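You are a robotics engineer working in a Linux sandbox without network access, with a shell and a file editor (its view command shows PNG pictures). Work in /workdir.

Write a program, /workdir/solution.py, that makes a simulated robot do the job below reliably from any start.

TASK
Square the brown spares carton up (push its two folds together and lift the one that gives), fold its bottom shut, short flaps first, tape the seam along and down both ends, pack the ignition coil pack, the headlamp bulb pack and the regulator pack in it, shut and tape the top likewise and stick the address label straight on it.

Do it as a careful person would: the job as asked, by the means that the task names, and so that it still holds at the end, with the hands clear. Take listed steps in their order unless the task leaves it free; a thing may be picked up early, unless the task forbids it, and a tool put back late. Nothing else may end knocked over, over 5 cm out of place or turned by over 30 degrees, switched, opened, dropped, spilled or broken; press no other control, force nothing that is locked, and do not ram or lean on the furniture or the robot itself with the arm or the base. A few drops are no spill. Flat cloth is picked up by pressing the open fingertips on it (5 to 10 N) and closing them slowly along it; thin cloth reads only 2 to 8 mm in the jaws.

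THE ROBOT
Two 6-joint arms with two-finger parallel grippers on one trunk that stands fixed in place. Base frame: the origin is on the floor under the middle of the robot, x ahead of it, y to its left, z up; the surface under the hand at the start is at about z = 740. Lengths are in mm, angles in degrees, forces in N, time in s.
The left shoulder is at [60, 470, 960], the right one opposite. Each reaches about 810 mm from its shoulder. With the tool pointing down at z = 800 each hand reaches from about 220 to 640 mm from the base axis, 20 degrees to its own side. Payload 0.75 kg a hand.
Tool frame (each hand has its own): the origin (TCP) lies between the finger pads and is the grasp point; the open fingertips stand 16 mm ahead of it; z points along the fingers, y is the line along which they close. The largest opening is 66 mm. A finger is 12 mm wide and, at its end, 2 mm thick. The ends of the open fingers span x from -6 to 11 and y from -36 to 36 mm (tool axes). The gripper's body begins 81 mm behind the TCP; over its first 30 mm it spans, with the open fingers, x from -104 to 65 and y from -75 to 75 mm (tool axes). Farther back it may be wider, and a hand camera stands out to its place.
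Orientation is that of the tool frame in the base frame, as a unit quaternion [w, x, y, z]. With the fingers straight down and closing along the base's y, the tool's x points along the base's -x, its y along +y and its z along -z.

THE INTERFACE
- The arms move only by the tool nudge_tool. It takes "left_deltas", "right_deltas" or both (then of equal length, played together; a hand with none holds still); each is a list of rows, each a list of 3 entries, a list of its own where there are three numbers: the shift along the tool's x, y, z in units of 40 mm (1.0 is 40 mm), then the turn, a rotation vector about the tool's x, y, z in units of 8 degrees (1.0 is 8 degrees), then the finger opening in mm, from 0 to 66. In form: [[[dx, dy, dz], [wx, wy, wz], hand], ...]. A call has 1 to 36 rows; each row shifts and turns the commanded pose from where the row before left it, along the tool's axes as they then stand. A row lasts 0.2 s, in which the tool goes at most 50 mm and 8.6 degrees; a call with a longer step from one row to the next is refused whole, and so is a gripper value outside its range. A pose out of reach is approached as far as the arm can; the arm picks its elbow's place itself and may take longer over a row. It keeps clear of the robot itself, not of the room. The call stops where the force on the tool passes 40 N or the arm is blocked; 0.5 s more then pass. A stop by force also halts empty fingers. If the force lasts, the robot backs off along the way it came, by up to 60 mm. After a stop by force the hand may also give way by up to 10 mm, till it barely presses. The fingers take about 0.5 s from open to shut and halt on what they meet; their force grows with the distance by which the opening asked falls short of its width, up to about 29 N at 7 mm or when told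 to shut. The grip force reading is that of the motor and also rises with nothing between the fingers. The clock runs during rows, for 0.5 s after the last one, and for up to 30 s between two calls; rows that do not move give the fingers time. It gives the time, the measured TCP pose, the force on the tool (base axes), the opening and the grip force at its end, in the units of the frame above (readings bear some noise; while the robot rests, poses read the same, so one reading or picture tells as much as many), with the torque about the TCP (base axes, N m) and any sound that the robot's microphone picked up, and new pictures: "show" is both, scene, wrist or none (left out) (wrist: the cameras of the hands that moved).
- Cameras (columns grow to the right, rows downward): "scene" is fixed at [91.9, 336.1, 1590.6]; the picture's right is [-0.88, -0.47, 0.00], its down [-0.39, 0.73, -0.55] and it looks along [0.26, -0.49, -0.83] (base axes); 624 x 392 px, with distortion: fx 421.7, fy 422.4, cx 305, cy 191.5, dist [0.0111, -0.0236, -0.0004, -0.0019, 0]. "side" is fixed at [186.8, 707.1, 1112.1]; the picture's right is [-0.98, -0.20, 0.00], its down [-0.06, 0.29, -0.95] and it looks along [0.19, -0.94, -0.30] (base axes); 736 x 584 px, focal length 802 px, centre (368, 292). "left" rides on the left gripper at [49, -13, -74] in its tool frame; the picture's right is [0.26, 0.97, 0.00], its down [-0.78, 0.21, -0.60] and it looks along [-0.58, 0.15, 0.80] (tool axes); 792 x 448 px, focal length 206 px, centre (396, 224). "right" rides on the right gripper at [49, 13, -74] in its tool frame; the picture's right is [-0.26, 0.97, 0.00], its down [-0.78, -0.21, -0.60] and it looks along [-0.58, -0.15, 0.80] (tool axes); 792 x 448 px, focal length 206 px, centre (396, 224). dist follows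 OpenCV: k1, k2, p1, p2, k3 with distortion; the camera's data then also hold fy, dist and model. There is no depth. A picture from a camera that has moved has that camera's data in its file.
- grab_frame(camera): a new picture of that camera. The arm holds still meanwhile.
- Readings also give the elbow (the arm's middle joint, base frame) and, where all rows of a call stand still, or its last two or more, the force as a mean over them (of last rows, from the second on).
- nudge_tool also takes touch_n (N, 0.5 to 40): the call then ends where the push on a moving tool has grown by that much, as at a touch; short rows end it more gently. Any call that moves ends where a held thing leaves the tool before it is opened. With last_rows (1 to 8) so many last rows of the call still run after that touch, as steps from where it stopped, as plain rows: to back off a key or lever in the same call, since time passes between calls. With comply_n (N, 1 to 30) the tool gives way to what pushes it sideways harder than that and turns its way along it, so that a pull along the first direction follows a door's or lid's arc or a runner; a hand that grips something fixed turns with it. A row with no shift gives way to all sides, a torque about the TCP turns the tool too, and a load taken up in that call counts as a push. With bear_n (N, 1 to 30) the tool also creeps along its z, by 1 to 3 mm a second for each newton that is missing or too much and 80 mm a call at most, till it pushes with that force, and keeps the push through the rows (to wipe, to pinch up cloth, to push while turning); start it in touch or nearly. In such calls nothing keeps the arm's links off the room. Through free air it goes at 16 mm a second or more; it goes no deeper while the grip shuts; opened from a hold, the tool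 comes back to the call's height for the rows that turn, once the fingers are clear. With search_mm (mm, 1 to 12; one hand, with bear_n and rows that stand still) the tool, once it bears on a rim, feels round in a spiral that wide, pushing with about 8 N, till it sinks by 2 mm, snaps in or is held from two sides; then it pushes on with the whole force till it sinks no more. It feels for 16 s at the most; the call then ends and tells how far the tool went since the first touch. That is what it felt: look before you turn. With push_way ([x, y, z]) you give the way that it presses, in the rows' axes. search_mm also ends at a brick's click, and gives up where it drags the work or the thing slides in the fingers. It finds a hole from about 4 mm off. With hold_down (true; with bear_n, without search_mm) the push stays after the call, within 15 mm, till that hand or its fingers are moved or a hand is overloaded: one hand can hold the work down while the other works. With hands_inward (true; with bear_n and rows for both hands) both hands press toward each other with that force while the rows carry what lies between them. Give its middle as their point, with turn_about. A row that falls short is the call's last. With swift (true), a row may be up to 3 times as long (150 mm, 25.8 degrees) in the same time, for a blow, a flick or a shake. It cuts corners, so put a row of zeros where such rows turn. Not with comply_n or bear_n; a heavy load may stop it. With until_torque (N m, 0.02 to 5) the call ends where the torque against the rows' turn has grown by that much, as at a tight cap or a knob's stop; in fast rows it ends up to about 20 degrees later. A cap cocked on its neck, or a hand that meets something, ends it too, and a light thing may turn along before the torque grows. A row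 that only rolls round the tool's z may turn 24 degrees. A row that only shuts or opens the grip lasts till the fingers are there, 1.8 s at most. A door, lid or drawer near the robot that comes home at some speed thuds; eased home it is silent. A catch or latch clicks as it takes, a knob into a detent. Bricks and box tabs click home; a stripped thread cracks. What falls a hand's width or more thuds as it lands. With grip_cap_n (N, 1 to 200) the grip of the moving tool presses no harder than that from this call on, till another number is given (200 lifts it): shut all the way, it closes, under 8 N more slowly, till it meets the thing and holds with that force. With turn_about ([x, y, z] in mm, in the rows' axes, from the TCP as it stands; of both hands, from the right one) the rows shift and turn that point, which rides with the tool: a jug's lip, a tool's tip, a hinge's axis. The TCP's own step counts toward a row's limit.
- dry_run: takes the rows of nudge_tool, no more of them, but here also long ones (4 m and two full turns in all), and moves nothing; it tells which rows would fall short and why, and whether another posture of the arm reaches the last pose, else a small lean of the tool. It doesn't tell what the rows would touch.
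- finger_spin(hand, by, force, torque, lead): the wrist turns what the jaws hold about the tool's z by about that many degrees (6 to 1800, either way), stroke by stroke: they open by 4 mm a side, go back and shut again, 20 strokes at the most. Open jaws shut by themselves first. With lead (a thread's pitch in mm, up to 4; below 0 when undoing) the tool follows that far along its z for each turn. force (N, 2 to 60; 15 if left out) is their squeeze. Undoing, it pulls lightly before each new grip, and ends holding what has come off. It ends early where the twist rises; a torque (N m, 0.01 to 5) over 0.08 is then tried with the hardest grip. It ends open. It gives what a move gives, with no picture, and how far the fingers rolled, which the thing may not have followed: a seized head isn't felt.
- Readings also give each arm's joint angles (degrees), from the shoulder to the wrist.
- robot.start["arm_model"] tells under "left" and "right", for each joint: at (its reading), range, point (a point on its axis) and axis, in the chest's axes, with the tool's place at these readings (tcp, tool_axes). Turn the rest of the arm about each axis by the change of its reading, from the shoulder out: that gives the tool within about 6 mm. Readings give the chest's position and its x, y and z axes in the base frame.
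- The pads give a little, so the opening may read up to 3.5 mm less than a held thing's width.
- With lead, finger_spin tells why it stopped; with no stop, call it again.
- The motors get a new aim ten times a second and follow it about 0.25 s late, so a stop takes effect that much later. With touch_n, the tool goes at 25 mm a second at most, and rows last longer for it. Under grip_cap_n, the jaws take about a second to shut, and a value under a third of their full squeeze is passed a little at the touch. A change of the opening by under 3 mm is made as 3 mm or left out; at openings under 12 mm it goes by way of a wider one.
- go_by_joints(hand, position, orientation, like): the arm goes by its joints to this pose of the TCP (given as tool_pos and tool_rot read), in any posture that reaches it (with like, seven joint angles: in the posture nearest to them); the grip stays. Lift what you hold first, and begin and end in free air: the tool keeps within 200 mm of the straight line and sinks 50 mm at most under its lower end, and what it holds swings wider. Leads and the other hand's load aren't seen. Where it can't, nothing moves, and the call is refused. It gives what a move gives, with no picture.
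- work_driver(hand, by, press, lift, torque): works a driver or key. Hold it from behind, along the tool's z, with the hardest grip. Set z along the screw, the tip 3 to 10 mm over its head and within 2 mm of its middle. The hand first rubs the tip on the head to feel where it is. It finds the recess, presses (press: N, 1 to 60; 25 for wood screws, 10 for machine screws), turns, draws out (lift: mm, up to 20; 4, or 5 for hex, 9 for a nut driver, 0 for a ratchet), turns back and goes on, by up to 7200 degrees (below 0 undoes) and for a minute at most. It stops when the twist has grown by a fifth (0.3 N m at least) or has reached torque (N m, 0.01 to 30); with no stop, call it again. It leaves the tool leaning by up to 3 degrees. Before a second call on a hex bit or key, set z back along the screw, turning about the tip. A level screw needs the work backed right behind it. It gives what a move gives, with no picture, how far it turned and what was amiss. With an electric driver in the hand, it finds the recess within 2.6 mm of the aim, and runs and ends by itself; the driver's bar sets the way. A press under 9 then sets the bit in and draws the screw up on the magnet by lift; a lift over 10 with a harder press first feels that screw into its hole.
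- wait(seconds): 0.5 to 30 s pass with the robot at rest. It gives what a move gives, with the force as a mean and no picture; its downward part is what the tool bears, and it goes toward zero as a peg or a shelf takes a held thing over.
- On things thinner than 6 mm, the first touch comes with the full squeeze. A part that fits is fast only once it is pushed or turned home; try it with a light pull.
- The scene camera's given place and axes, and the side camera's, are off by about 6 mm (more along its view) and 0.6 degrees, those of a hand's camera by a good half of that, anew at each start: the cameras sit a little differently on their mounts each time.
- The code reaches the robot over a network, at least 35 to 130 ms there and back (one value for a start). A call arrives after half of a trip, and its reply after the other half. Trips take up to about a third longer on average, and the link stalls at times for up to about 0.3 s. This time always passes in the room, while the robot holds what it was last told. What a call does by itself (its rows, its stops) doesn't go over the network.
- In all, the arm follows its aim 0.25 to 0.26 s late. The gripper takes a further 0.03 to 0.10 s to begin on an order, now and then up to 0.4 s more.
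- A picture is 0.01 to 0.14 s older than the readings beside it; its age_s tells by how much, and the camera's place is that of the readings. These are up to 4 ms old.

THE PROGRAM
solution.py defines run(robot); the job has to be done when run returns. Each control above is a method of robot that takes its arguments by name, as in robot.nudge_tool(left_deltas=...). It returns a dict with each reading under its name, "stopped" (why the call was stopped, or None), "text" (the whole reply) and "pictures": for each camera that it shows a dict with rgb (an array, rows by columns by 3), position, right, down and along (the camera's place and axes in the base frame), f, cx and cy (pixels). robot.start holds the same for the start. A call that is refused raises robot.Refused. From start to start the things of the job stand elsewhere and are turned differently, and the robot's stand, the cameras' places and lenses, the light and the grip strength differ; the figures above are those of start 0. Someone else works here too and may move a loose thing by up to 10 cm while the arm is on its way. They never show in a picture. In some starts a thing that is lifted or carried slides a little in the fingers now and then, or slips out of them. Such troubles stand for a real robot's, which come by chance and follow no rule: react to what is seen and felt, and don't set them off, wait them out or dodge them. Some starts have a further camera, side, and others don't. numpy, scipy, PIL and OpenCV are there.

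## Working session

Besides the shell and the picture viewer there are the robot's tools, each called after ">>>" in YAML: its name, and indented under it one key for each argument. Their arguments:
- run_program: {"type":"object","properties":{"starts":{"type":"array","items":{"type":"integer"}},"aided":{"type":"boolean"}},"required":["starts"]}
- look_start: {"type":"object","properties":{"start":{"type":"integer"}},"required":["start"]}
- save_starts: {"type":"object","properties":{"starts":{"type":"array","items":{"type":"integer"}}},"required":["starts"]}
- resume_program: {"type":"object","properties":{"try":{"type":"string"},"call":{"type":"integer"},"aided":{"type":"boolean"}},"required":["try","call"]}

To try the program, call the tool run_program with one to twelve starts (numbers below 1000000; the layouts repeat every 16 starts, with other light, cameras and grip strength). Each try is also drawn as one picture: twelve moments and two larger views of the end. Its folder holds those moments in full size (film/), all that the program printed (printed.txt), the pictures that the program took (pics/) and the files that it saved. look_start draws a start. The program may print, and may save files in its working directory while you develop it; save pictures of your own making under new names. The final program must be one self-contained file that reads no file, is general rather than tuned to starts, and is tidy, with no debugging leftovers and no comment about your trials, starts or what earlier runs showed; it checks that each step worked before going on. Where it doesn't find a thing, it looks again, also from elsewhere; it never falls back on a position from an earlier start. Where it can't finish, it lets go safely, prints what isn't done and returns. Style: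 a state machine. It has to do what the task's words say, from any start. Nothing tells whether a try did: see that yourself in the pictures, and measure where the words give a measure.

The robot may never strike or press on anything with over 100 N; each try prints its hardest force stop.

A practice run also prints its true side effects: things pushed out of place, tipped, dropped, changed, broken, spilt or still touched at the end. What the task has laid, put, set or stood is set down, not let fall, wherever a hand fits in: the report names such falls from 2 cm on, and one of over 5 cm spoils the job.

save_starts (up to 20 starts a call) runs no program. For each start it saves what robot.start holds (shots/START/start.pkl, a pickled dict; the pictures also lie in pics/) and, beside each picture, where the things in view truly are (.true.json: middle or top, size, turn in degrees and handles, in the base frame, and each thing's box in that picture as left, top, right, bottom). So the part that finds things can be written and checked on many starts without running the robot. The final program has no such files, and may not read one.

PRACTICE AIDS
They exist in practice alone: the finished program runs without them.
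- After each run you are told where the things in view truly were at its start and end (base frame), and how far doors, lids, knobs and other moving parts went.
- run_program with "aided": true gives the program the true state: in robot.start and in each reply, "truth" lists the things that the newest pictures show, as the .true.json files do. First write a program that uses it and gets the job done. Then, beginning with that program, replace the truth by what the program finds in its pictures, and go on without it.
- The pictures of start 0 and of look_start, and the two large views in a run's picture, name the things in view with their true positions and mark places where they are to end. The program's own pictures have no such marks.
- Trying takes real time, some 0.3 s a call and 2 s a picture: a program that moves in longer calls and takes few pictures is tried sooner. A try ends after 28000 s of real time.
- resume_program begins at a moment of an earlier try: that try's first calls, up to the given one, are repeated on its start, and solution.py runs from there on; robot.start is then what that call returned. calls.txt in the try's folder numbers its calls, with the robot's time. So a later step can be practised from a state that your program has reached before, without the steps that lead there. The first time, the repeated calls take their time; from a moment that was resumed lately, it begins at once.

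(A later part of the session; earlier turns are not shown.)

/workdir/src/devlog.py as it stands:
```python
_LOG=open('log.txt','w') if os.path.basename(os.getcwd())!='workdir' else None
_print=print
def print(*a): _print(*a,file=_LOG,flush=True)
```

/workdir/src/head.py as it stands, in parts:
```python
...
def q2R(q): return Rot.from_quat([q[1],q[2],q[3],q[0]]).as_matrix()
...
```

```bash
cd /workdir && for f in sq tr tu up fl hd hook46 gun e1; do echo "=== $f"; cat exp/$f.py; done; cat dev.py lay.py b.sh; ls exp
```

```text
=== sq
O=np.zeros(3)
def tilted(d,th,roll):
    t=np.radians(th); z=unit(d)*np.sin(t)-Z*np.cos(t); return frame(z,unit(d)*np.cos(t)+Z*np.sin(t))@rz(np.radians(roll))
def tip(p,R): return np.array(p,float)-R[:,2]*16,R
def tipof(P): return P[0]+P[1][:,2]*16
def opened(A): return A.truth['carton left wall']['now'] if 'carton left wall' in A.truth else 180-A.truth['carton back wall']['now']
def outer(p,d,tilt,roll,g=66,F=None):
    R=tilted(d,tilt,roll); return (p-R@V(0,g/2*np.sign(R[:,1]@-d),16),R,g,F)
def square(A,over=95):
    A.pic('scene'); t=A.truth['carton']; c=V(*t['centre'][:2],740); u=rz(np.radians(t['yaw']))@X
    Lf=c-u*110; Rf=c+u*260; A.verbose=False
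    L=lambda p,F=None,g=0,tilt=25:outer(p,u,tilt,90,g,F); R=lambda p,F=None,g=66,tilt=17:outer(p,-u,tilt,-90,g,F)
    A.play({'left':[w+(0,) for w in A.arc('left',*L(Lf-u*12+Z*60)[:2],flip=False)],'right':A.arc('right',*R(Rf+u*15+Z*60)[:2],flip=False)})
    A.both([L(Lf-u*12+Z*14)],[R(Rf+u*15+Z*14)],step=15)
    A.both([L(Lf-u*12+Z*2,-Z*5)],[R(Rf+u*15+Z*2,-Z*5)],step=3,free=False)
    tab=[A.err(h)[2]+2 for h in SIDE]; Lf=Lf+Z*(tab[0]+1); Rf=Rf+Z*(tab[1]+9.5)
    A.both([L(Lf-u*12,O),L(Lf)],[R(Rf+u*15,O),R(Rf)],step=3,free=False)
    A.both([L(Lf,u*6)],[R(Rf,-u*6)],free=False)
    A.by('right',Z*25,step=3,free=False)
    for n in (14,17,20,23,26):
        A.both([(None,None,None,u*n)],[(None,None,None,-u*n)],free=False); A.pic('scene'); print(n,opened(A))
        if opened(A)>4: break
    A.verbose=True
    def fold(th): t=np.radians(th); return Rf-Z*5+150*(u*(np.cos(t)-1)+Z*np.sin(t))
    def sh(th): return np.clip((th-25)/55,0,1)
    for a,b,f in ((11,20,12),(20,30,9),(30,45,8),(45,60,7),(60,80,6),(80,over,6)):
        T=np.linspace(a,b,10)[1:]
        def F(t): d=fold(t)-Lf; return unit(d)*f
        A.both([L(Lf+u*100*sh(t),F(t)*[1,1,0]-Z,0,25+18*sh(t)) for t in T],[R(fold(t)+u*100*sh(t),-F(t)) for t in T],free=False); A.see(f's{b}','wall','carton'); A.pic('side',f'd{b}')
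    A.both([(None,None,None,O)],[(A.goal['right'][0]+u*30,None,None,O)],step=5,free=False); A.see('s5','wall','carton')
    A.by('right',u*30+Z*60,step=10); A.see('s6','wall','carton'); A.pic('side','d6')
=== tr
def parts(th):
    c,s=np.cos(th),np.sin(th); d=V(c,s,0); n=V(s,-c,0)
    W={'front':-75*d-1.75*Y,'back':75*d+1.75*Y,'left':-110*X-1.75*n,'right':110*X+1.75*n}; P={}
    for k,w in W.items():
        P['carton' if k=='front' else f'carton {k} wall']=w; h=50.5 if k in('front','back') else 47
        P[f'carton {k} top flap']=w+Z*h; P[f'carton {k} bottom flap']=w-Z*h
    return P
def truthbox(T):
    """centre, axes (length: to right wall, width: to back wall, height: to top), wall angle"""
    th=[t['now'] if 'back' not in n else 180-t['now'] for n,t in T.items() if n.endswith('wall')]; th=np.radians(th[0] if th else 90)
    P=parts(th); a=[];b=[]
    for n,t in T.items():
        if n in P: a.append(P[n]); b.append(t['pivot'] if 'flap' in n else t['centre'])
    a=np.array(a);b=np.array(b,float); best=None
    for sg in (1,-1):
        aa=a*[1,1,sg]; R,e=Rot.align_vectors(b-b.mean(0),aa-aa.mean(0))[:2]
        if best is None or e<best[0]-1e-6: best=(e,R.as_matrix()*[1,1,sg],b.mean(0)-R.apply(aa.mean(0)))
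    return best[2],best[1],np.degrees(th)
def box(A,name=None,quiet=False):
    T={}
    for cam in ('side','scene'): A.pic(cam,name and name+cam[1]); T.update(A.truth)
    A.truth=T; c,R,th=truthbox(T)
    if not quiet: print('BOX',name,c,'l',np.round(R[:,0],2).tolist(),'h',np.round(R[:,2],2).tolist(),'th',round(th,1)); A.tell('flap')
    return c,R,th
=== tu
def overbend(A,hinge,u,top=145):
    R=lambda p,F=None,g=66,tilt=17:outer(p,-u,tilt,-90,g,F)
    def fold(th,r=150): t=np.radians(th); return hinge+r*(u*np.cos(t)+Z*np.sin(t))
    def F(t): return unit(hinge-u*(50+(t-94)*1.8)-fold(t))*9
    A.both([(None,None,None,O)],[R(fold(94),F(94))],free=False)
    A.by('left',-u*10,free=False); A.path('left',[(A.goal['left'][0]-u*20+Z*150,),(V(380,200,1000),tilted(u,10,90))])
    A.path('right',[R(fold(t),F(t)) for t in np.linspace(94,top,20)],free=False); A.see('ob','wall','carton')
    A.path('right',[R(fold(t),F(t)*.3) for t in np.linspace(top,92,14)]+[R(fold(80,165),O),R(fold(75,230))],free=False)
def palm(p,d,r,T=55,F=None):
    t=np.radians(T); R=frame(d*np.sin(t)-r*np.cos(t),-r); return (p-R[:,2]*16-R[:,0]*-5,R,0,F)
def tumble(A,c,u,half,sense,pivot,goal,u2=None,squeeze=5,r0=-45):
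    """c: middle of the walls; half: (back,fore,down,up) extents in the turning plane; sense +1: top goes away from the robot"""
    u2=u if u2 is None else u2
    def ax(k):
        w=unit(u*(1-k)+u2*k); return w,np.cross(Z,w)*sense
    def at(k,out,F):
        w,f=ax(k); a=k*np.pi/2; e1=f*np.cos(a)-Z*np.sin(a); e2=f*np.sin(a)+Z*np.cos(a)
        low=max(-(e1*s+e2*t)[2] for s in(-half[0],half[1]) for t in(-half[2],half[3]))
        m=c+(goal-c)*(3*k*k-2*k**3); m[2]=740+low+10*np.sin(2*a); p=m+e1*pivot[0]+e2*pivot[1]
        b=a+np.radians(r0); r=f*np.sin(b)+Z*np.cos(b)
        return [palm(p-w*s*(113.5+out),w*s,r,F=w*s*F) for s in(1,-1)]
    def run(ks,out,F,**k):
        w=[at(q,out,F) for q in ks]; return A.both([a for a,b in w],[b for a,b in w],**k)
    l,r=at(0,30,0)
    plan=[at(k,0,0) for k in np.linspace(0,1,21)]
    for i,(h,v,s) in enumerate((('left',l,1),('right',r,-1))):
        A.grip(h,0,1); A.reach(h,v[0]+Z*170-u*s*40,v[1],A.branch(h,[w[i] for w in plan]))
    run([0],30,0); run([0],0,0,step=8,free=False); run([0],0,squeeze,free=False); box(A,'t0')
    run(np.linspace(0,.5,11)[1:],0,squeeze,free=False); box(A,'t1')
    run(np.linspace(.5,1,11)[1:],0,squeeze,free=False); box(A,'t2')
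    l,r=at(1,30,0); A.both([l,(l[0]+Z*60-u2*30,)],[r,(r[0]+Z*60+u2*30,)],step=10); box(A,'t3')
=== up
def slerp(A,B,k): return A@rv(logR(A.T@B)*k)
def standpath(c,B,x,tilt=15,deep=-52,n=20):
    l,w,h=B.T; p=w*155.3+h*(deep-126); e=c+h*126-w*78.5; out=[]
    for k in np.linspace(0,1,n):
        T=rv(np.cross(Z,h)*90*k); t=np.radians(tilt*np.interp(k,(.7,1),(1,0)))
        out.append(tip(e+h*(x-78.5-e[0])*min(1,k*2.2)+Z*4*np.sin(np.pi*k)+T@p,T@frame(h*np.cos(t)-w*np.sin(t),l)))
    return out
def stand(A,c,B,x):
    h='right'; P=standpath(c,B,x); p,R=P[0]
    A.grip(h,50); A.swing(h,p-R[:,2]*120+Z*110,R,flip=False); A.path(h,[(p-R[:,2]*110,),(p-B[:,2]*100+Z*6,)])
    A.move(h,p,step=15); A.grip(h,0,grip_cap_n=20)
    A.play({h:P},free=False); A.move(h,A.pose(h)[0]+Z*2,free=False)
def drag(A,c,goal,yaw,h='right'):
    p,R=A.goal[h]; out=[]
    for k in np.linspace(0,1,12)[1:]:
        T=rz(np.radians(yaw*k)); out.append(tip(c+(goal-c)*[k,k,0]+T@(tipof((p,R))-c),T@slerp(R,frame(-Z,R[:,0]),k)))
    A.path(h,out,free=False)
=== fl
def spin(A,c,B,goal,yaw):
    h='right'; l,w,_=B.T; p,R=tip(c+w*76.8+Z*70,frame(-Z,l))
    A.swing(h,p+Z*85,R,flip=False); A.grip(h,40); A.move(h,p,step=15); A.grip(h,0,grip_cap_n=20)
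    drag(A,c,goal,yaw); A.grip(h,30); A.by(h,Z*85)

def shut(A,c,l,zh,T=55,first=0):
    """l: unit vector to the right-hand end; zh: height of the long flaps' creases"""
    def hand(s,along,lat,up,rho=0,g=66,at=0,F=O,az=0,T=T):
        """along: from the middle, lat: inward from this hand's long crease; at: -1 outer tip, 0 middle, 1 inner tip"""
        e=l*s; n=np.cross(e,Z); R=rz(np.radians(az))@tilted(-e,T,0)@rz(np.radians(-rho)); p=V(*c[:2],zh)+e*along+n*(lat-76.8)+Z*up
        return tip(p+R[:,1]*at*g/2,R@rz(np.pi*(s<0)))+(g,e*F[0]+n*F[1]+Z*F[2])
    def two(ws,**k): return A.both([hand(-1,*w) for w in ws],[hand(1,*w) for w in ws],**k)
    def short(a,r=50,off=5):
        t=np.radians(a); return (111.7-r*np.sin(t)+off*np.cos(t),76.8,-3.5+r*np.cos(t)+off*np.sin(t),0,66,0,-V(np.cos(t),0,np.sin(t))*min(4,1+a/25))
    def long(a,r=54,off=5):
        t=np.radians(a); return r*np.sin(t)-off*np.cos(t),r*np.cos(t)+off*np.sin(t),V(0,np.cos(t),-np.sin(t))*min(6,1+a/14)
    if first<=0:
        A.grip(('left','right'),66)
        A.play({h:A.over(h,*hand(s,170,76.8,110)[:2],zh+100,flip=False) for h,s in(('left',-1),('right',1))})
        two([(140,76.8,48)])
        two([short(a) for a in np.linspace(0,95,14)],free=False); box(A,'f1')
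        for h,s in(('left',-1),('right',1)):
            A.path(h,[hand(s,*short(70)),hand(s,*short(45)[:3]),hand(s,120,76.8,75),hand(s,160,76.8,100),hand(s,160,42,90,20,66,1),hand(s,95,42,55,20,66,1),hand(s,80,58,48,20,66,1)],step=15,free=False)
            A.path(h,[hand(s,72,58,20,20,66,1,-Z*2),hand(s,64,58,-2,20,66,1,-Z*4)],step=6,free=False)
        h='right'
        A.path(h,[hand(1,64,58+(r-20)/12,-2,r,66,1,V(0,(r-20)/20,-4)) for r in np.linspace(20,70,11)],free=False); box(A,'f2')
    h='right'
    A.path(h,[hand(1,34,39,44,r,g,-1,V(0,2.5,-2)) for r,g in zip(np.linspace(70,-30,16),np.interp(np.linspace(0,1,16),(0,.3),(66,40)))],free=False)
    A.path(h,[hand(1,34+(a-40)*.8,*long(a)[:2],np.interp(a,(40,70),(-30,0)),np.interp(a,(40,60),(40,0)),-1,long(a)[2]) for a in np.linspace(40,90,11)]+[hand(1,78,*long(90)[:2],0,0,0,-Z*6)],free=False); box(A,'f3')
    h='left'
    A.path(h,[hand(-1,80,48,25,20,66,1),hand(-1,160,42,90,20,66,1)],step=15,free=False)
    A.path(h,[hand(-1,140,-10,100,0,66,1,O,25,50),hand(-1,-10,-35,95,0,66,1,O,54,45),hand(-1,-25,-25,56,0,66,1,O,54,45)])
    A.path(h,[hand(-1,-25,*long(a,56,7)[:2],0,66,1,long(a)[2]*.7,54,45) for a in np.linspace(0,90,16)],free=False); box(A,'f4')
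    A.path(h,[hand(-1,-25,96,7,0,66,1,-Z*4,54,45),hand(-1,-25,96,4,0,66,1,-Z*10,54,45)],step=6,free=False); box(A,'f5')
    A.path('right',[hand(1,78,54,30,0,0),hand(1,140,54,100,0,0)],free=False); box(A,'f6')
=== hd
def mkhand(c,l,zh,T=55):
    def hand(s,along,lat,up,rho=0,g=66,at=0,F=O,az=0,T=T):
        e=l*s; n=np.cross(e,Z); R=rz(np.radians(az))@tilted(-e,T,0)@rz(np.radians(-rho)); p=V(*c[:2],zh)+e*along+n*(lat-76.8)+Z*up
        return tip(p+R[:,1]*at*g/2,R@rz(np.pi*(s<0)))+(g,e*F[0]+n*F[1]+Z*F[2])
    return hand
def long(a,r=54,off=5):
    t=np.radians(a); return r*np.sin(t)-off*np.cos(t),r*np.cos(t)+off*np.sin(t),V(0,np.cos(t),-np.sin(t))*min(6,1+a/14)
=== hook46
def mkhand(c,l,zh,T=55):
    def hand(s,along,lat,up,rho=0,g=66,at=0,F=O,az=0,T=T):
        e=l*s; n=np.cross(e,Z); R=rz(np.radians(az))@tilted(-e,T,0)@rz(np.radians(-rho)); p=V(*c[:2],zh)+e*along+n*(lat-76.8)+Z*up
        return tip(p+R[:,1]*at*g/2,R@rz(np.pi*(s<0)))+(g,e*F[0]+n*F[1]+Z*F[2])
    return hand
def long(a,r=54,off=5):
    t=np.radians(a); return r*np.sin(t)-off*np.cos(t),r*np.cos(t)+off*np.sin(t),V(0,np.cos(t),-np.sin(t))*min(6,1+a/14)
def run(robot):
    A=Arms(robot); h='right'
    c,B,th=box(A,'b'); hand=mkhand(c,B[:,0],c[2]+50.5)
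    A.path(h,[hand(1,78,*long(a)[:2],0,0,0,long(a)[2]*(a-50)/40) for a in(90,70,50)]+[hand(1,90,30,90,0,0)],free=False)
    H=lambda lat,up,F=O:hand(1,25,lat,up+6,RHO,66,-np.sign(RHO),F,80,30)
    A.play({h:[w+(66,) for w in A.over(h,*H(30,80)[:2],c[2]+95,flip=False)]})
    c,B,th=box(A,'f1'); hand=mkhand(c,B[:,0],c[2]+50.5)
    A.path(h,[H(30,55)]); A.path(h,[H(*long(a,47,4)[:2],V(0,0,-7*(a-50)/40)) for a in np.linspace(50,90,8)]+[H(48,3,-Z*13)],free=False)
    c,B,th=box(A,'f2'); hand=mkhand(c,B[:,0],c[2]+50.5)
    L=lambda lat,up,F=O:hand(-1,-25,lat,up,0,66,1,F,54,58)
    A.path('left',[L(-20,60)])
    for a0,a1 in((0,20),(20,45),(45,65),(65,90)):
        W=[(*long(a,57,6)[:2],V(0,np.cos(np.radians(a)),-np.sin(np.radians(a)))*np.interp(a,(0,12),(0,6))) for a in np.linspace(a0,a1,6)]
        A.both([L(*w) for w in W],[H(48,3,V(0,w[2][1]*.8,-13)) for w in W],free=False); box(A,f'a{a1}')
RHO=90
=== gun
PHI=np.radians(55)
TG=frame(V(np.sin(PHI),0,-np.cos(PHI)),V(-1,0,0))   # tool axes in gun frame
def gunpose(roller,travel,lean):
    t=unit(travel); l=np.radians(lean)
    a=-(Z*np.cos(l)+t*np.sin(l)); b=-t*np.cos(l)+Z*np.sin(l); G=np.column_stack([a,b,np.cross(a,b)])
    return np.array(roller,float)+G@V(-221,38,-6),G@TG
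def pickgun(A,hp,yaw):
    h='right'; G=rz(np.radians(yaw)); P=V(hp[0],hp[1],763)+G[:,0]*10; R=G@TG
    A.go(h,P+[0,0,110],R,True); A.move(h,P+[0,0,40],g=50); A.move(h,P,step=8)
    A.move(h,A.cmd[h][0]+P-A.pose(h)[0])
    A.grip(h,0,5); A.by(h,[0,0,150],step=10)
def gunsee(A,name):
    c,B,th=box(A,name)
    for n,t in A.truth.items():
        if 'tape' in n or 'gun' in n: print('   ',n,{k:v for k,v in t.items() if k not in('name','box')})
    return c,B
def inhand(A,h='right'):
    """gun axes and roller in the tool frame, from truth"""
    t=A.truth['red tape gun']; p,R=A.pose(h); d=unit(V(*t['centre'])-t['handles'][0]); G0=R@TG.T
    G=Rot.align_vectors([d,G0[:,1]],[unit(V(93.4,17,0)),Y],weights=[100,1])[0].as_matrix(); ro=V(*t['centre'])+G@V(137.6,-55,0)
    print('   roller',ro,'in tool',R.T@(ro-p),'turn',logR(R.T@G@TG)); return R.T@G,R.T@(ro-p)
def gunat(held,roller,travel,lean,F=O):
    t=unit(travel); l=np.radians(lean); a=-(Z*np.cos(l)+t*np.sin(l)); b=-t*np.cos(l)+Z*np.sin(l); R=np.column_stack([a,b,np.cross(a,b)])@held[0].T
    return roller-R@held[1],R,None,np.r_[F,np.cross(R@held[1]/1000,F)]
=== e1
def run(robot):
    A=Arms(robot); A.verbose=False; rng=np.random.default_rng(1); A.pic('scene','s0')
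    def rand(h):
        s=SIDE[h]; rad=-63 if s>0 else 42
        while True:
            p=V(rng.uniform(280,480),rng.uniform(-150,200) if s>0 else rng.uniform(-420,-100),rng.uniform(880,1000))
            az=np.radians(rad+rng.uniform(-40,40)*1 if s>0 else rad+rng.uniform(-30,100)); R=tilted(V(np.cos(az),np.sin(az),0),rng.uniform(5,58),180+rng.uniform(-70,70))
            if margin(ik(h,p,R))>8 and lowest(p,R)>860 and ik(h,p,R)[4]>12: return p,R
    for h in SIDE:
        home=A.pose(h); o='right' if h=='left' else 'left'
        A.swing(o,V(330,SIDE[o]*430,1080),tilted(X,20,180),flip=False)
        for i in range(14):
            A.play({h:A.over(h,*rand(h),855,flip=False)}); A.pic(h,f'{h}{i}')
        A.swing(h,V(330,SIDE[h]*430,1080),tilted(X,20,180),flip=False); A.pic(h,f'{h}14')
    A.pic('scene','s1')
exec(open('/workdir/src/head.py').read()+open('/workdir/src/kin.py').read())
import json,pickle,glob
def loadpic(f):
    c=json.load(open(f[:-4]+'.json')); c={k:(np.array(v) if isinstance(v,list) else v) for k,v in c.items()}
    c['rgb']=cv2.imread(f)[:,:,::-1].copy(); return c
def proj0(c,P):
    R=np.column_stack([c['right'],c['down'],c['along']]); Q=(P-c['position'])@R
    return Q[...,:2]/Q[...,2:]*c['f']+[c['cx'],c['cy']]
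def rect(c,o,u,v,w,h,s=3,grid=20):
    a,b=np.meshgrid(np.arange(w*s)/s,np.arange(h*s)/s)
    uv=proj0(c,np.array(o)+a[...,None]*np.array(u)+b[...,None]*np.array(v)).astype(np.float32)
    im=cv2.remap(c['rgb'][:,:,::-1].copy(),uv[...,0]-.5,uv[...,1]-.5,cv2.INTER_CUBIC)
    if grid:
        for x in range(0,w,grid):
            for y in range(0,h,grid): cv2.circle(im,(int(x*s),int(y*s)),1,(0,255,0),-1)
    return im
from dev import *
LAY={}
for s in range(16):
    T={}
    for f in sorted(glob.glob(f'/workdir/shots/{s}/pics/*.true.json')):
        d=json.load(open(f)); d=d if isinstance(d,list) else d.get('things',d)
        for t in d: T[t['name'].replace('brown spares ','')]=t
    LAY[s]=T
if __name__=='__main__':
    print([k for k in LAY[0] if 'flap' not in k and 'wall' not in k]); 
    for s,T in LAY.items():
        g=[t for n,t in T.items() if 'gun' in n or 'tape' in n]
        if s==0: print(g)
        f=lambda n:(I(T[n]['centre'][:2])+'/'+str(round(T[n]['yaw']))) if n in T else '-'
        I=lambda v:','.join(str(round(x)) for x in v)
        print(s,'C',f('carton'),'B',f('small goods board'),'F',f('label feeder'),'L',f('carton leaflet'),'G',[(I(t['centre'][:2]),t['yaw'],t.get('handles') or t.get('handle')) for t in g])
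#!/bin/bash
cd /workdir; cat src/head.py src/devlog.py src/kin.py src/arms0.py "$@" > solution.py; python3 -m py_compile solution.py
e1.py
e2.py
fl.py
gun.py
hd.py
hook46.py
sq.py
tr.py
tu.py
up.py
```

View /workdir/start0/pics/000_scene.png

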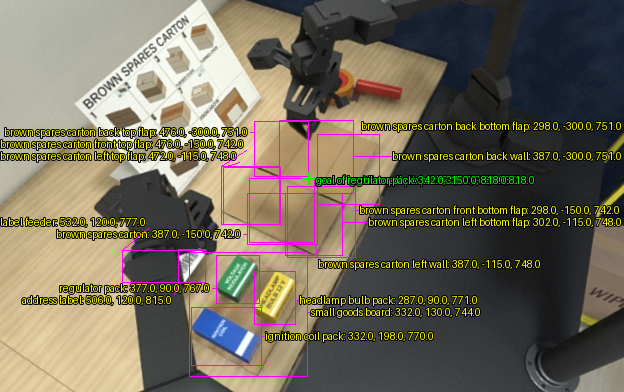

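```bash
cd /workdir && cat mont.py && python3 mont.py m 2 1 runs/060_start0/left2.png runs/060_start0/right3.png runs/060_start5/left2.png runs/060_start5/right3.png runs/060_start10/left5.png runs/060_start10/right6.png; ls v | head -30; python3 - <<'E'
import pickle
d=pickle.load(open('/workdir/runs/060_start5/left2.pkl','rb'))
for k,v in d.items():
    if k not in('rgb','truth','now'): print(k,v)
for t in d['truth']: print({k:v for k,v in t.items()})
print({k:v for k,v in d['now'].items() if k!='text'})
E
```

```text
import sys,cv2,numpy as np
# usage: mont.py out ncol scale files...
out,nc,s=sys.argv[1],int(sys.argv[2]),float(sys.argv[3]); fs=sys.argv[4:]
ims=[]
for f in fs:
    i=cv2.imread(f)
    if i is None: continue
    i=cv2.resize(i,None,fx=s,fy=s,interpolation=cv2.INTER_AREA if s<1 else cv2.INTER_CUBIC)
    cv2.putText(i,f.split('/')[-1][:-4],(3,14),0,0.5,(0,255,255),1); ims.append(i)
h=max(i.shape[0] for i in ims); w=max(i.shape[1] for i in ims)
nr=(len(ims)+nc-1)//nc; M=np.zeros((nr*h,nc*w,3),np.uint8)
for k,i in enumerate(ims): M[k//nc*h:k//nc*h+i.shape[0],k%nc*w:k%nc*w+i.shape[1]]=i
cv2.imwrite(out,M)
a.png
m.png
m1.png
m2.png
n.png
scenes0.png
scenes1.png
sides.png
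position [299.3 169.5 977.7]
right [ 0.6231  0.7762 -0.0962]
down [ 0.5727 -0.369   0.7321]
along [ 0.5328 -0.5112 -0.6743]
f 206.5
cx 396.0
cy 224.0
age_s 0.027
{'name': 'brown spares carton', 'centre': [457.0, -121.0, 742.0], 'size': [220.0, 101.0, 4.0], 'yaw': -85.0, 'tilt': 0, 'foot_top_z': [740.0, 743.0]}
{'name': 'ignition coil pack', 'centre': [398.0, 261.0, 770.0], 'size': [45.0, 125.0, 42.0], 'yaw': -96.0, 'tilt': 0, 'foot_top_z': [749.0, 791.0]}
{'name': 'brown spares carton inside', 'top': [413.0, -125.0, 818.0], 'size': [208.0, 138.0], 'yaw': -85.0}
{'name': 'headlamp bulb pack', 'centre': [342.0, 158.0, 771.0], 'size': [85.0, 45.0, 45.0], 'yaw': -96.0, 'tilt': 0, 'foot_top_z': [749.0, 794.0]}
{'name': 'regulator pack', 'centre': [431.0, 149.0, 767.0], 'size': [80.0, 50.0, 36.0], 'yaw': -96.0, 'tilt': 0, 'foot_top_z': [749.0, 785.0]}
{'name': 'address label', 'centre': [582.0, 211.0, 815.0], 'size': [76.0, 114.0, 0.0], 'yaw': -98.0, 'tilt': 0, 'foot_top_z': [814.0, 816.0]}
{'name': 'small goods board', 'centre': [391.0, 193.0, 744.0], 'size': [200.0, 170.0, 9.0], 'yaw': -96.0, 'tilt': 0, 'foot_top_z': [740.0, 749.0]}
{'name': 'brown spares carton left bottom flap', 'centre': [369.0, -94.0, 748.0], 'handles': [[342.0, -121.0, 749.0]], 'moves': 'turns', 'axis': [0.09, -1.0, 0.03], 'pivot': [407.0, -90.0, 748.0], 'now': 0.0, 'shut_open': [90.0, 0.0]}
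{'name': 'brown spares carton left wall', 'centre': [454.0, -86.0, 748.0], 'moves': 'turns', 'axis': [-1.0, -0.09, 0.0], 'pivot': [461.0, -161.0, 749.0], 'now': 2.0, 'shut_open': [90.0, 0.0]}
{'name': 'brown spares carton front bottom flap', 'centre': [369.0, -129.0, 742.0], 'handles': [[336.0, -96.0, 742.0]], 'moves': 'turns', 'axis': [-0.09, 1.0, 0.0], 'pivot': [407.0, -126.0, 742.0], 'now': 0.0, 'shut_open': [90.0, 0.0]}
{'name': 'label feeder', 'centre': [608.0, 207.0, 777.0], 'size': [120.0, 118.0, 75.0], 'yaw': -98.0, 'tilt': 0, 'foot_top_z': [740.0, 815.0]}
{'name': 'brown spares carton left top flap', 'centre': [539.0, -79.0, 748.0], 'handles': [[568.0, -76.0, 748.0]], 'moves': 'turns', 'axis': [-0.09, 1.0, -0.03], 'pivot': [500.0, -82.0, 748.0], 'now': 0.0, 'shut_open': [90.0, 0.0]}
{'name': 'red tape gun', 'centre': [459.0, -469.0, 769.0], 'size': [307.0, 125.0, 58.0], 'yaw': 19.0, 'tilt': 0, 'foot_top_z': [740.0, 798.0], 'handles': [[376.0, -516.0, 769.0]]}
{'name': 'brown spares carton front top flap', 'centre': [546.0, -113.0, 742.0], 'handles': [[575.0, -110.0, 742.0]], 'moves': 'turns', 'axis': [0.09, -1.0, 0.0], 'pivot': [508.0, -117.0, 742.0], 'now': 0.0, 'shut_open': [90.0, 0.0]}
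{'name': 'brown spares carton back bottom flap', 'centre': [382.0, -279.0, 751.0], 'handles': [[356.0, -317.0, 751.0]], 'moves': 'turns', 'axis': [0.09, -1.0, 0.0], 'pivot': [420.0, -275.0, 751.0], 'now': 0.0, 'shut_open': [90.0, 0.0]}
{'name': 'brown spares carton back wall', 'centre': [471.0, -271.0, 751.0], 'moves': 'turns', 'axis': [-1.0, -0.09, 0.0], 'pivot': [481.0, -380.0, 749.0], 'now': 178.0, 'shut_open': [90.0, 0.0]}
{'stopped': None, 't': 14.2, 'left_tool_pos': [345.0, 125.5, 915.4], 'left_tool_rot': [0.081, 0.445, 0.889, -0.066], 'left_force': [8.2, -8.3, -1.4], 'left_wrist_torque': [0.13, 0.01, -0.07], 'left_finger_gap': 65.9, 'left_grasp_force': 0.0, 'left_joint angles': [48.9, 14.8, 0.0, 99.6, 4.2, 54.3, -6.4], 'left_elbow': [148.0, 369.0, 1235.0], 'right_tool_pos': [327.9, -432.3, 1079.1], 'right_tool_rot': [0.176, 0.002, 0.984, 0.006], 'right_force': [3.6, 2.9, 2.0], 'right_wrist_torque': [0.06, 0.05, -0.12], 'right_finger_gap': 65.9, 'right_grasp_force': 0.0, 'right_joint angles': [10.1, -29.9, 0.0, 116.7, -2.9, 73.1, 10.6], 'right_elbow': [-36.2, -487.1, 1250.0], "left joints allow a turn about the tool's z of": [170.0, -180.0], 'chest position': [0.1, -0.1, 960.0], 'chest axes': [[1.0, 0.0, 0.0], [0.0, 1.0, 0.0], [0.0, 0.0, 1.0]]}Traceback (most recent call last):
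  File "/workdir/mont.py", line 13, in <module>
    cv2.imwrite(out,M)
    ~~~~~~~~~~~^^^^^^^
cv2.error: OpenCV(4.12.0) /io/opencv/modules/imgcodecs/src/loadsave.cpp:1051: error: (-2:Unspecified error) could not find a writer for the specified extension in function 'imwrite_'
```

```bash
cd /workdir && sed -i 's/^out,nc,s=sys.argv\[1\]/out,nc,s="v\/m.png"/' mont.py && python3 mont.py m 2 1 runs/060_start0/left2.png runs/060_start0/right3.png runs/060_start5/left2.png runs/060_start5/right3.png runs/060_start10/left5.png runs/060_start10/right6.png
```

```text
(no output)
```

View /workdir/v/m.png

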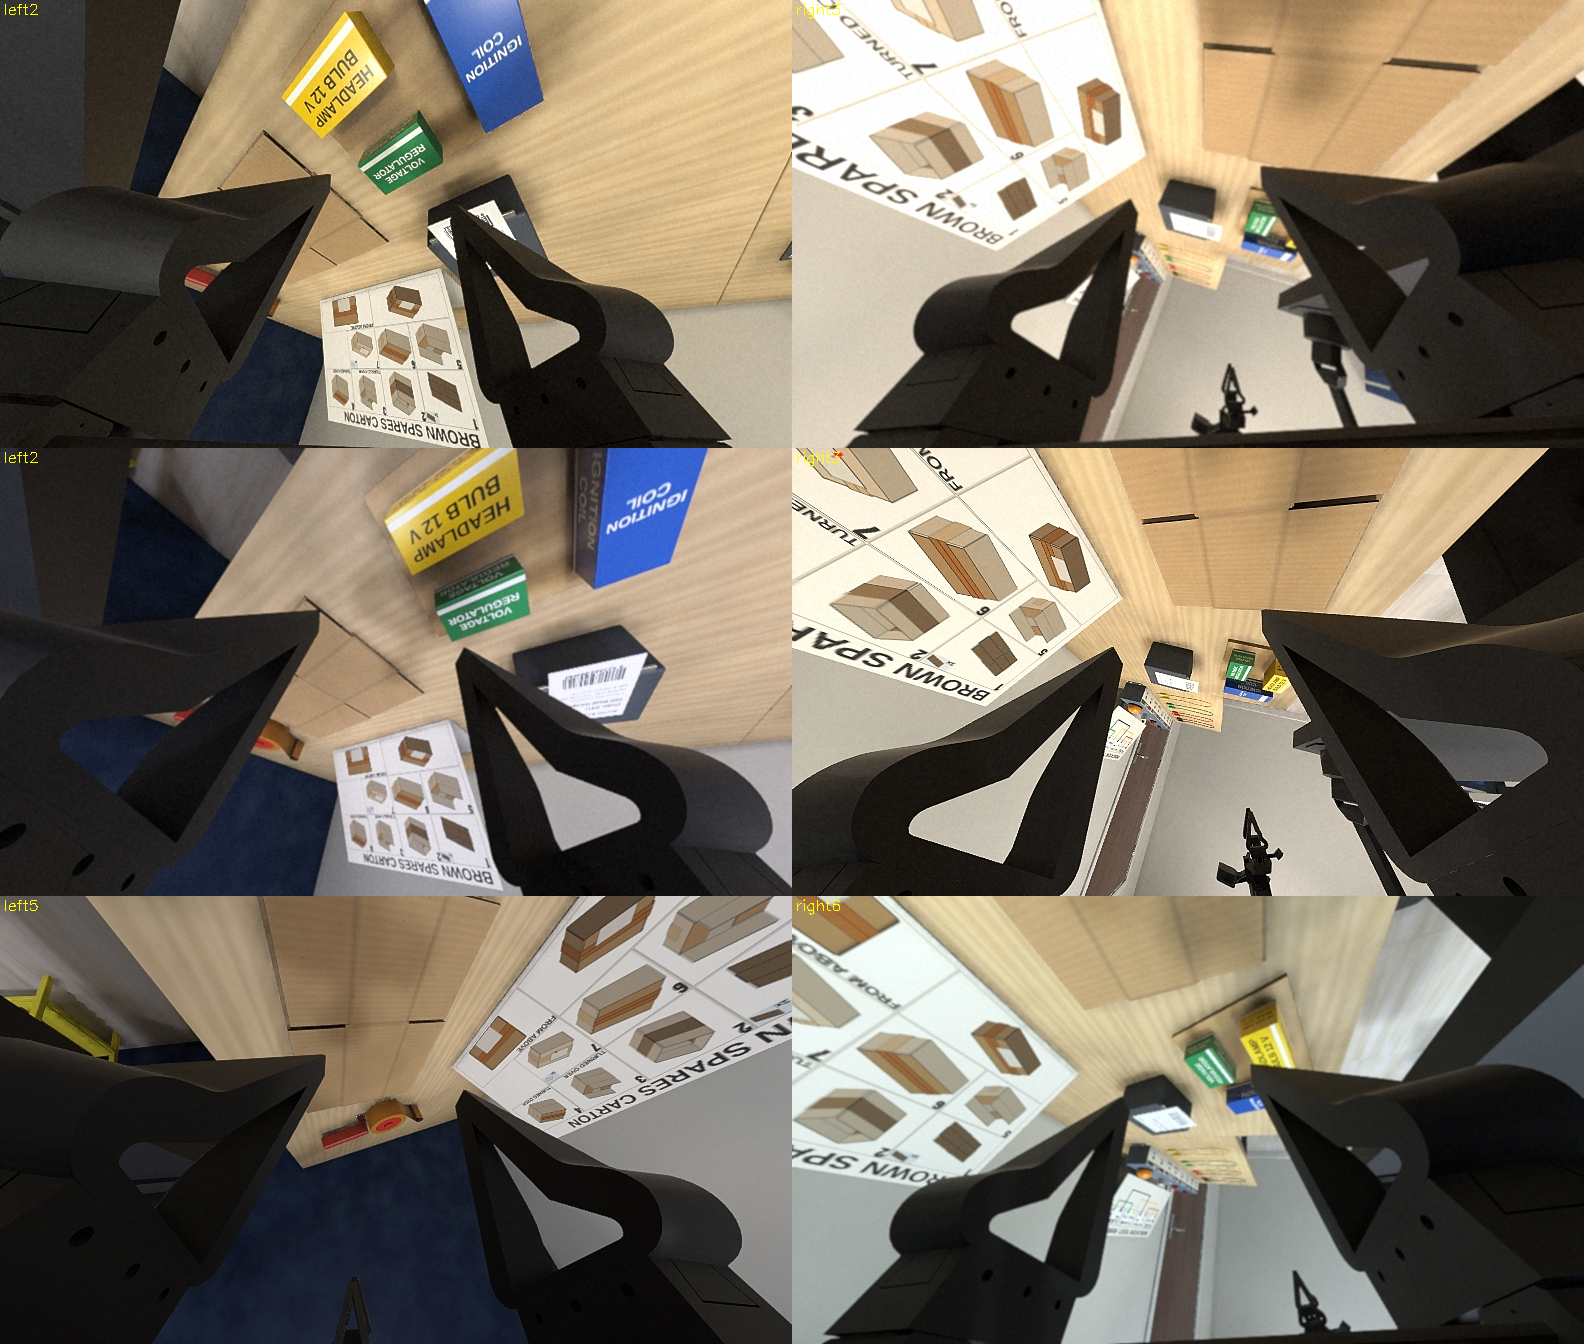

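```bash
cd /workdir && python3 - <<'E'
from dev import *
for s in range(16):
    d=pickle.load(open(f'shots/{s}/start.pkl','rb')); o=[]
    for h in ('left','right'):
        c=d['pictures'][h]; p,R=np.array(d[h+'_tool_pos']),q2R(d[h+'_tool_rot'])
        o+=[str((R.T@(c['position']-p)).round()),str(np.round(R.T@c['along'],2).tolist()),str(round(c['f'])),str(c['rgb'].shape[:2]),'dist' if 'dist' in c else '']
    c=d['pictures']['scene']
    print(s,*o[:5],'|',o[5],o[7],'|',np.round(c['position']).tolist(),round(c['f']),c['rgb'].shape[:2],c.get('model'),'side' in d['pictures'])
print([k for k in d],d['pictures']['scene'].keys())
E
python3 mont.py m 4 0.62 shots/{0,1,2,3,4,5,6,7,8,9,10,11,12,13,14,15}/pics/*scene.png
```

```text
0 [ 49. -13. -73.] [-0.58, 0.15, 0.8] 206 (448, 792)  | [ 49.  13. -75.] 206 | [92.0, 336.0, 1591.0] 422 (392, 624) radial True
1 [ 49. -13. -73.] [-0.58, 0.15, 0.8] 206 (448, 792)  | [ 49.  13. -76.] 206 | [221.0, 662.0, 1354.0] 472 (392, 624) radial True
2 [ 49. -13. -73.] [-0.58, 0.15, 0.8] 206 (448, 792)  | [ 49.  13. -76.] 206 | [20.0, 448.0, 1518.0] 535 (392, 624) radial True
3 [ 49. -13. -73.] [-0.58, 0.15, 0.8] 206 (448, 792)  | [ 49.  13. -76.] 206 | [483.0, 577.0, 1449.0] 449 (392, 624) radial True
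4 [ 49. -13. -73.] [-0.58, 0.16, 0.8] 206 (448, 792)  | [ 49.  13. -76.] 206 | [-67.0, 588.0, 1892.0] 535 (392, 624) radial True
5 [ 49. -13. -73.] [-0.58, 0.15, 0.8] 206 (448, 792)  | [ 49.  13. -76.] 206 | [880.0, 403.0, 1517.0] 480 (392, 624) radial True
6 [ 48. -13. -73.] [-0.58, 0.15, 0.8] 206 (448, 792)  | [ 49.  13. -76.] 206 | [-16.0, 286.0, 1578.0] 456 (392, 624) radial True
7 [ 49. -13. -73.] [-0.58, 0.15, 0.8] 206 (448, 792)  | [ 49.  13. -76.] 206 | [771.0, 568.0, 1340.0] 498 (392, 624) radial True
8 [ 49. -13. -73.] [-0.58, 0.15, 0.8] 206 (448, 792)  | [ 49.  13. -76.] 206 | [-153.0, 362.0, 1482.0] 465 (392, 624) radial True
9 [ 49. -13. -73.] [-0.58, 0.15, 0.8] 206 (448, 792)  | [ 49.  13. -76.] 206 | [372.0, 562.0, 1445.0] 441 (392, 624) radial True
10 [ 49. -13. -73.] [-0.58, 0.15, 0.8] 206 (448, 792)  | [ 49.  13. -76.] 206 | [767.0, 310.0, 1523.0] 486 (392, 624) radial True
11 [ 49. -13. -73.] [-0.58, 0.15, 0.8] 206 (448, 792)  | [ 49.  13. -76.] 206 | [-167.0, 404.0, 1408.0] 487 (392, 624) radial True
12 [ 49. -13. -73.] [-0.58, 0.15, 0.8] 206 (448, 792)  | [ 49.  13. -76.] 206 | [49.0, -759.0, 1332.0] 535 (392, 624) radial True
13 [ 49. -13. -73.] [-0.58, 0.15, 0.8] 206 (448, 792)  | [ 49.  13. -75.] 206 | [71.0, 249.0, 1571.0] 422 (392, 624) radial True
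14 [ 49. -13. -73.] [-0.58, 0.15, 0.8] 206 (448, 792)  | [ 49.  13. -76.] 206 | [-11.0, 906.0, 1496.0] 535 (392, 624) radial True
15 [ 49. -13. -73.] [-0.58, 0.15, 0.8] 206 (448, 792)  | [ 49.  13. -76.] 206 | [702.0, 676.0, 1348.0] 504 (392, 624) radial True
['stopped', 'text', 't', 'left_tool_pos', 'left_tool_rot', 'left_force', 'left_wrist_torque', 'left_finger_gap', 'left_grasp_force', 'left_joint angles', 'left_elbow', 'right_tool_pos', 'right_tool_rot', 'right_force', 'right_wrist_torque', 'right_finger_gap', 'right_grasp_force', 'right_joint angles', 'right_elbow', 'chest position', 'chest axes', 'pictures', 'arm_model'] dict_keys(['position', 'right', 'down', 'along', 'f', 'cx', 'cy', 'fy', 'dist', 'model', 'age_s', 'rgb'])
```

View /workdir/v/m.png

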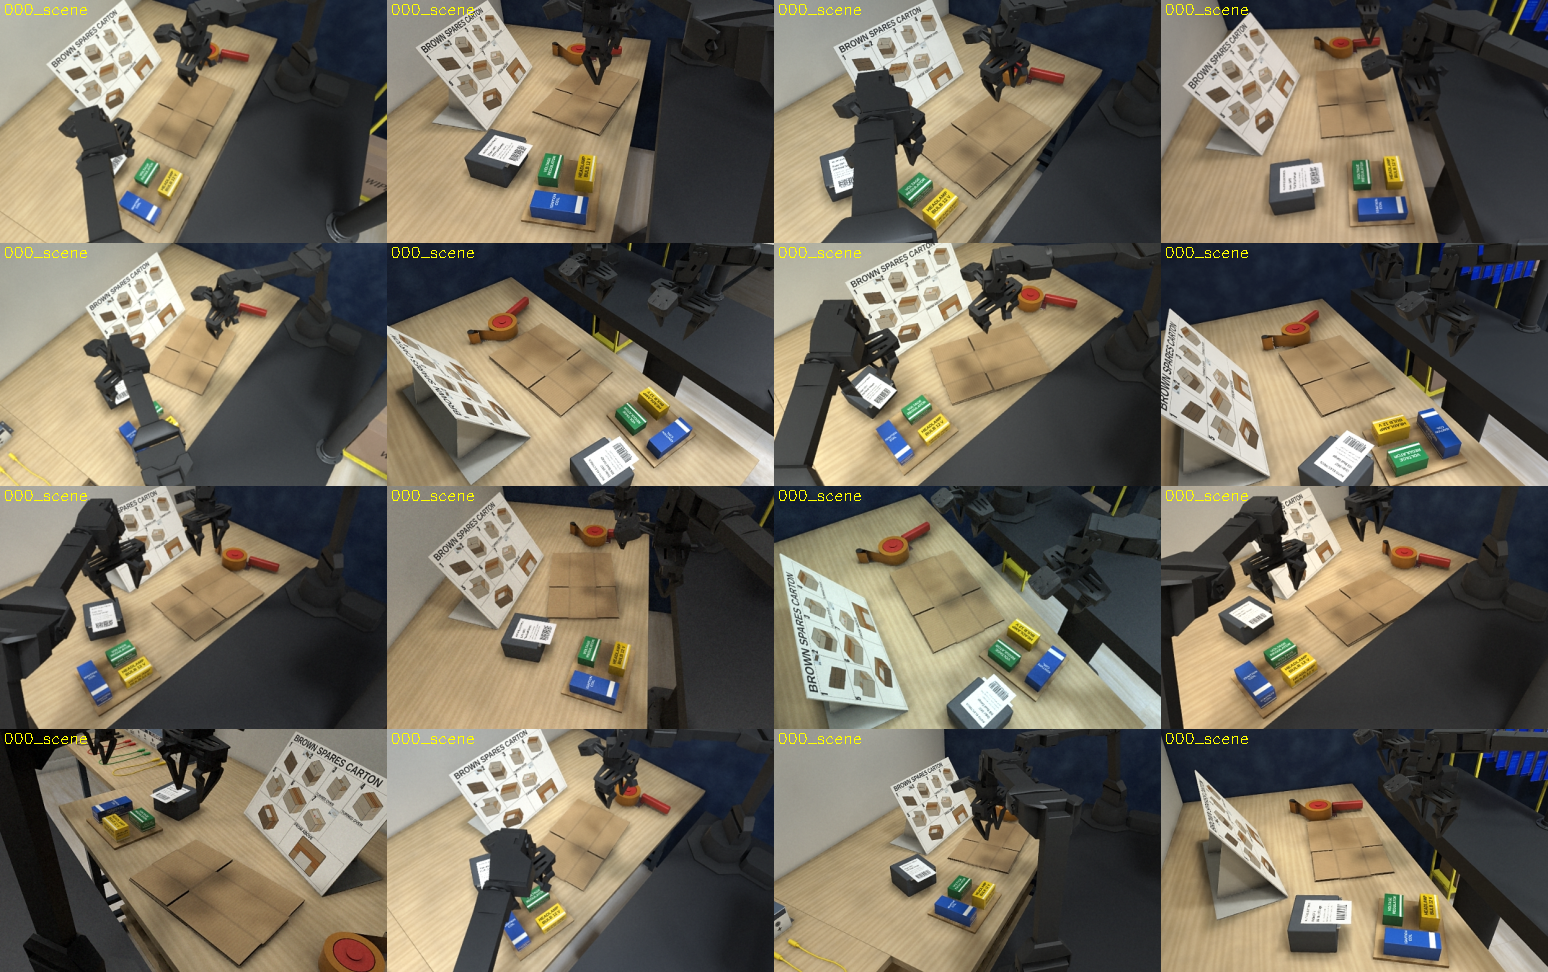

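```bash
cd /workdir && python3 mont.py m 4 0.45 shots/{0,1,2,3,4,5,6,7,8,9,10,11,12,13,14,15}/pics/*left.png
```

```text
(no output)
```

View /workdir/v/m.png

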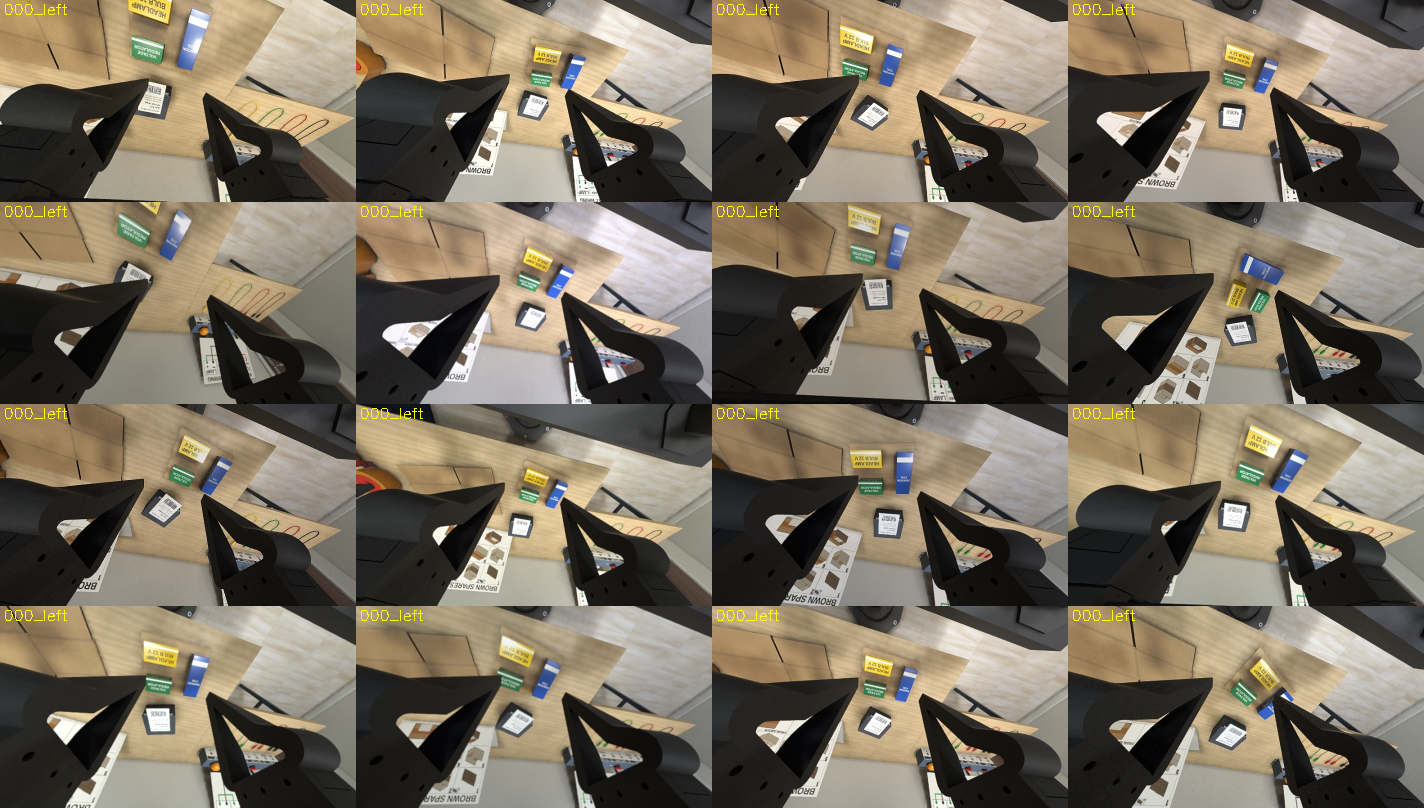

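```bash
cd /workdir && ls runs/058_start0/*.png | head -30 | tr '\n' ' '; ls runs/046_start0/*.png | tr '\n' ' '; cat > ch.py <<'E'
import cv2,numpy as np,sys
rows=[]
for f in sys.argv[1:]:
    im=cv2.imread(f); l=np.log(cv2.GaussianBlur(im.astype(np.float32),(0,0),.8)+8)
    b,g,r=l.transpose(2,0,1); s=lambda a,m,k:cv2.cvtColor(np.clip(128+(a-m)*k,0,255).astype(np.uint8),cv2.COLOR_GRAY2BGR)
    y=r-b; q=r-g-.38*(r-b); ok=(y>.25)&(y<.9)
    rows.append(np.hstack([im,s(y,np.median(y[ok]),500),s(q,np.median(q[ok]),2000)]))
cv2.imwrite('v/m.png',cv2.resize(np.vstack(rows),None,fx=.85,fy=.85,interpolation=cv2.INTER_AREA))
E
python3 ch.py runs/060_start5/s1.png runs/060_start10/s1.png runs/046_start0/f1c.png $(ls runs/058_start0/*c.png | tail -1)
```

```text
runs/058_start0/bc.png runs/058_start0/bi.png runs/058_start0/film.png runs/058_start0/r5.png runs/058_start0/r6.png runs/046_start0/a20c.png runs/046_start0/a20i.png runs/046_start0/a45c.png runs/046_start0/a45i.png runs/046_start0/a65c.png runs/046_start0/a65i.png runs/046_start0/a90c.png runs/046_start0/a90i.png runs/046_start0/bc.png runs/046_start0/bi.png runs/046_start0/f1c.png runs/046_start0/f1i.png runs/046_start0/f2c.png runs/046_start0/f2i.png runs/046_start0/film.png 
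```

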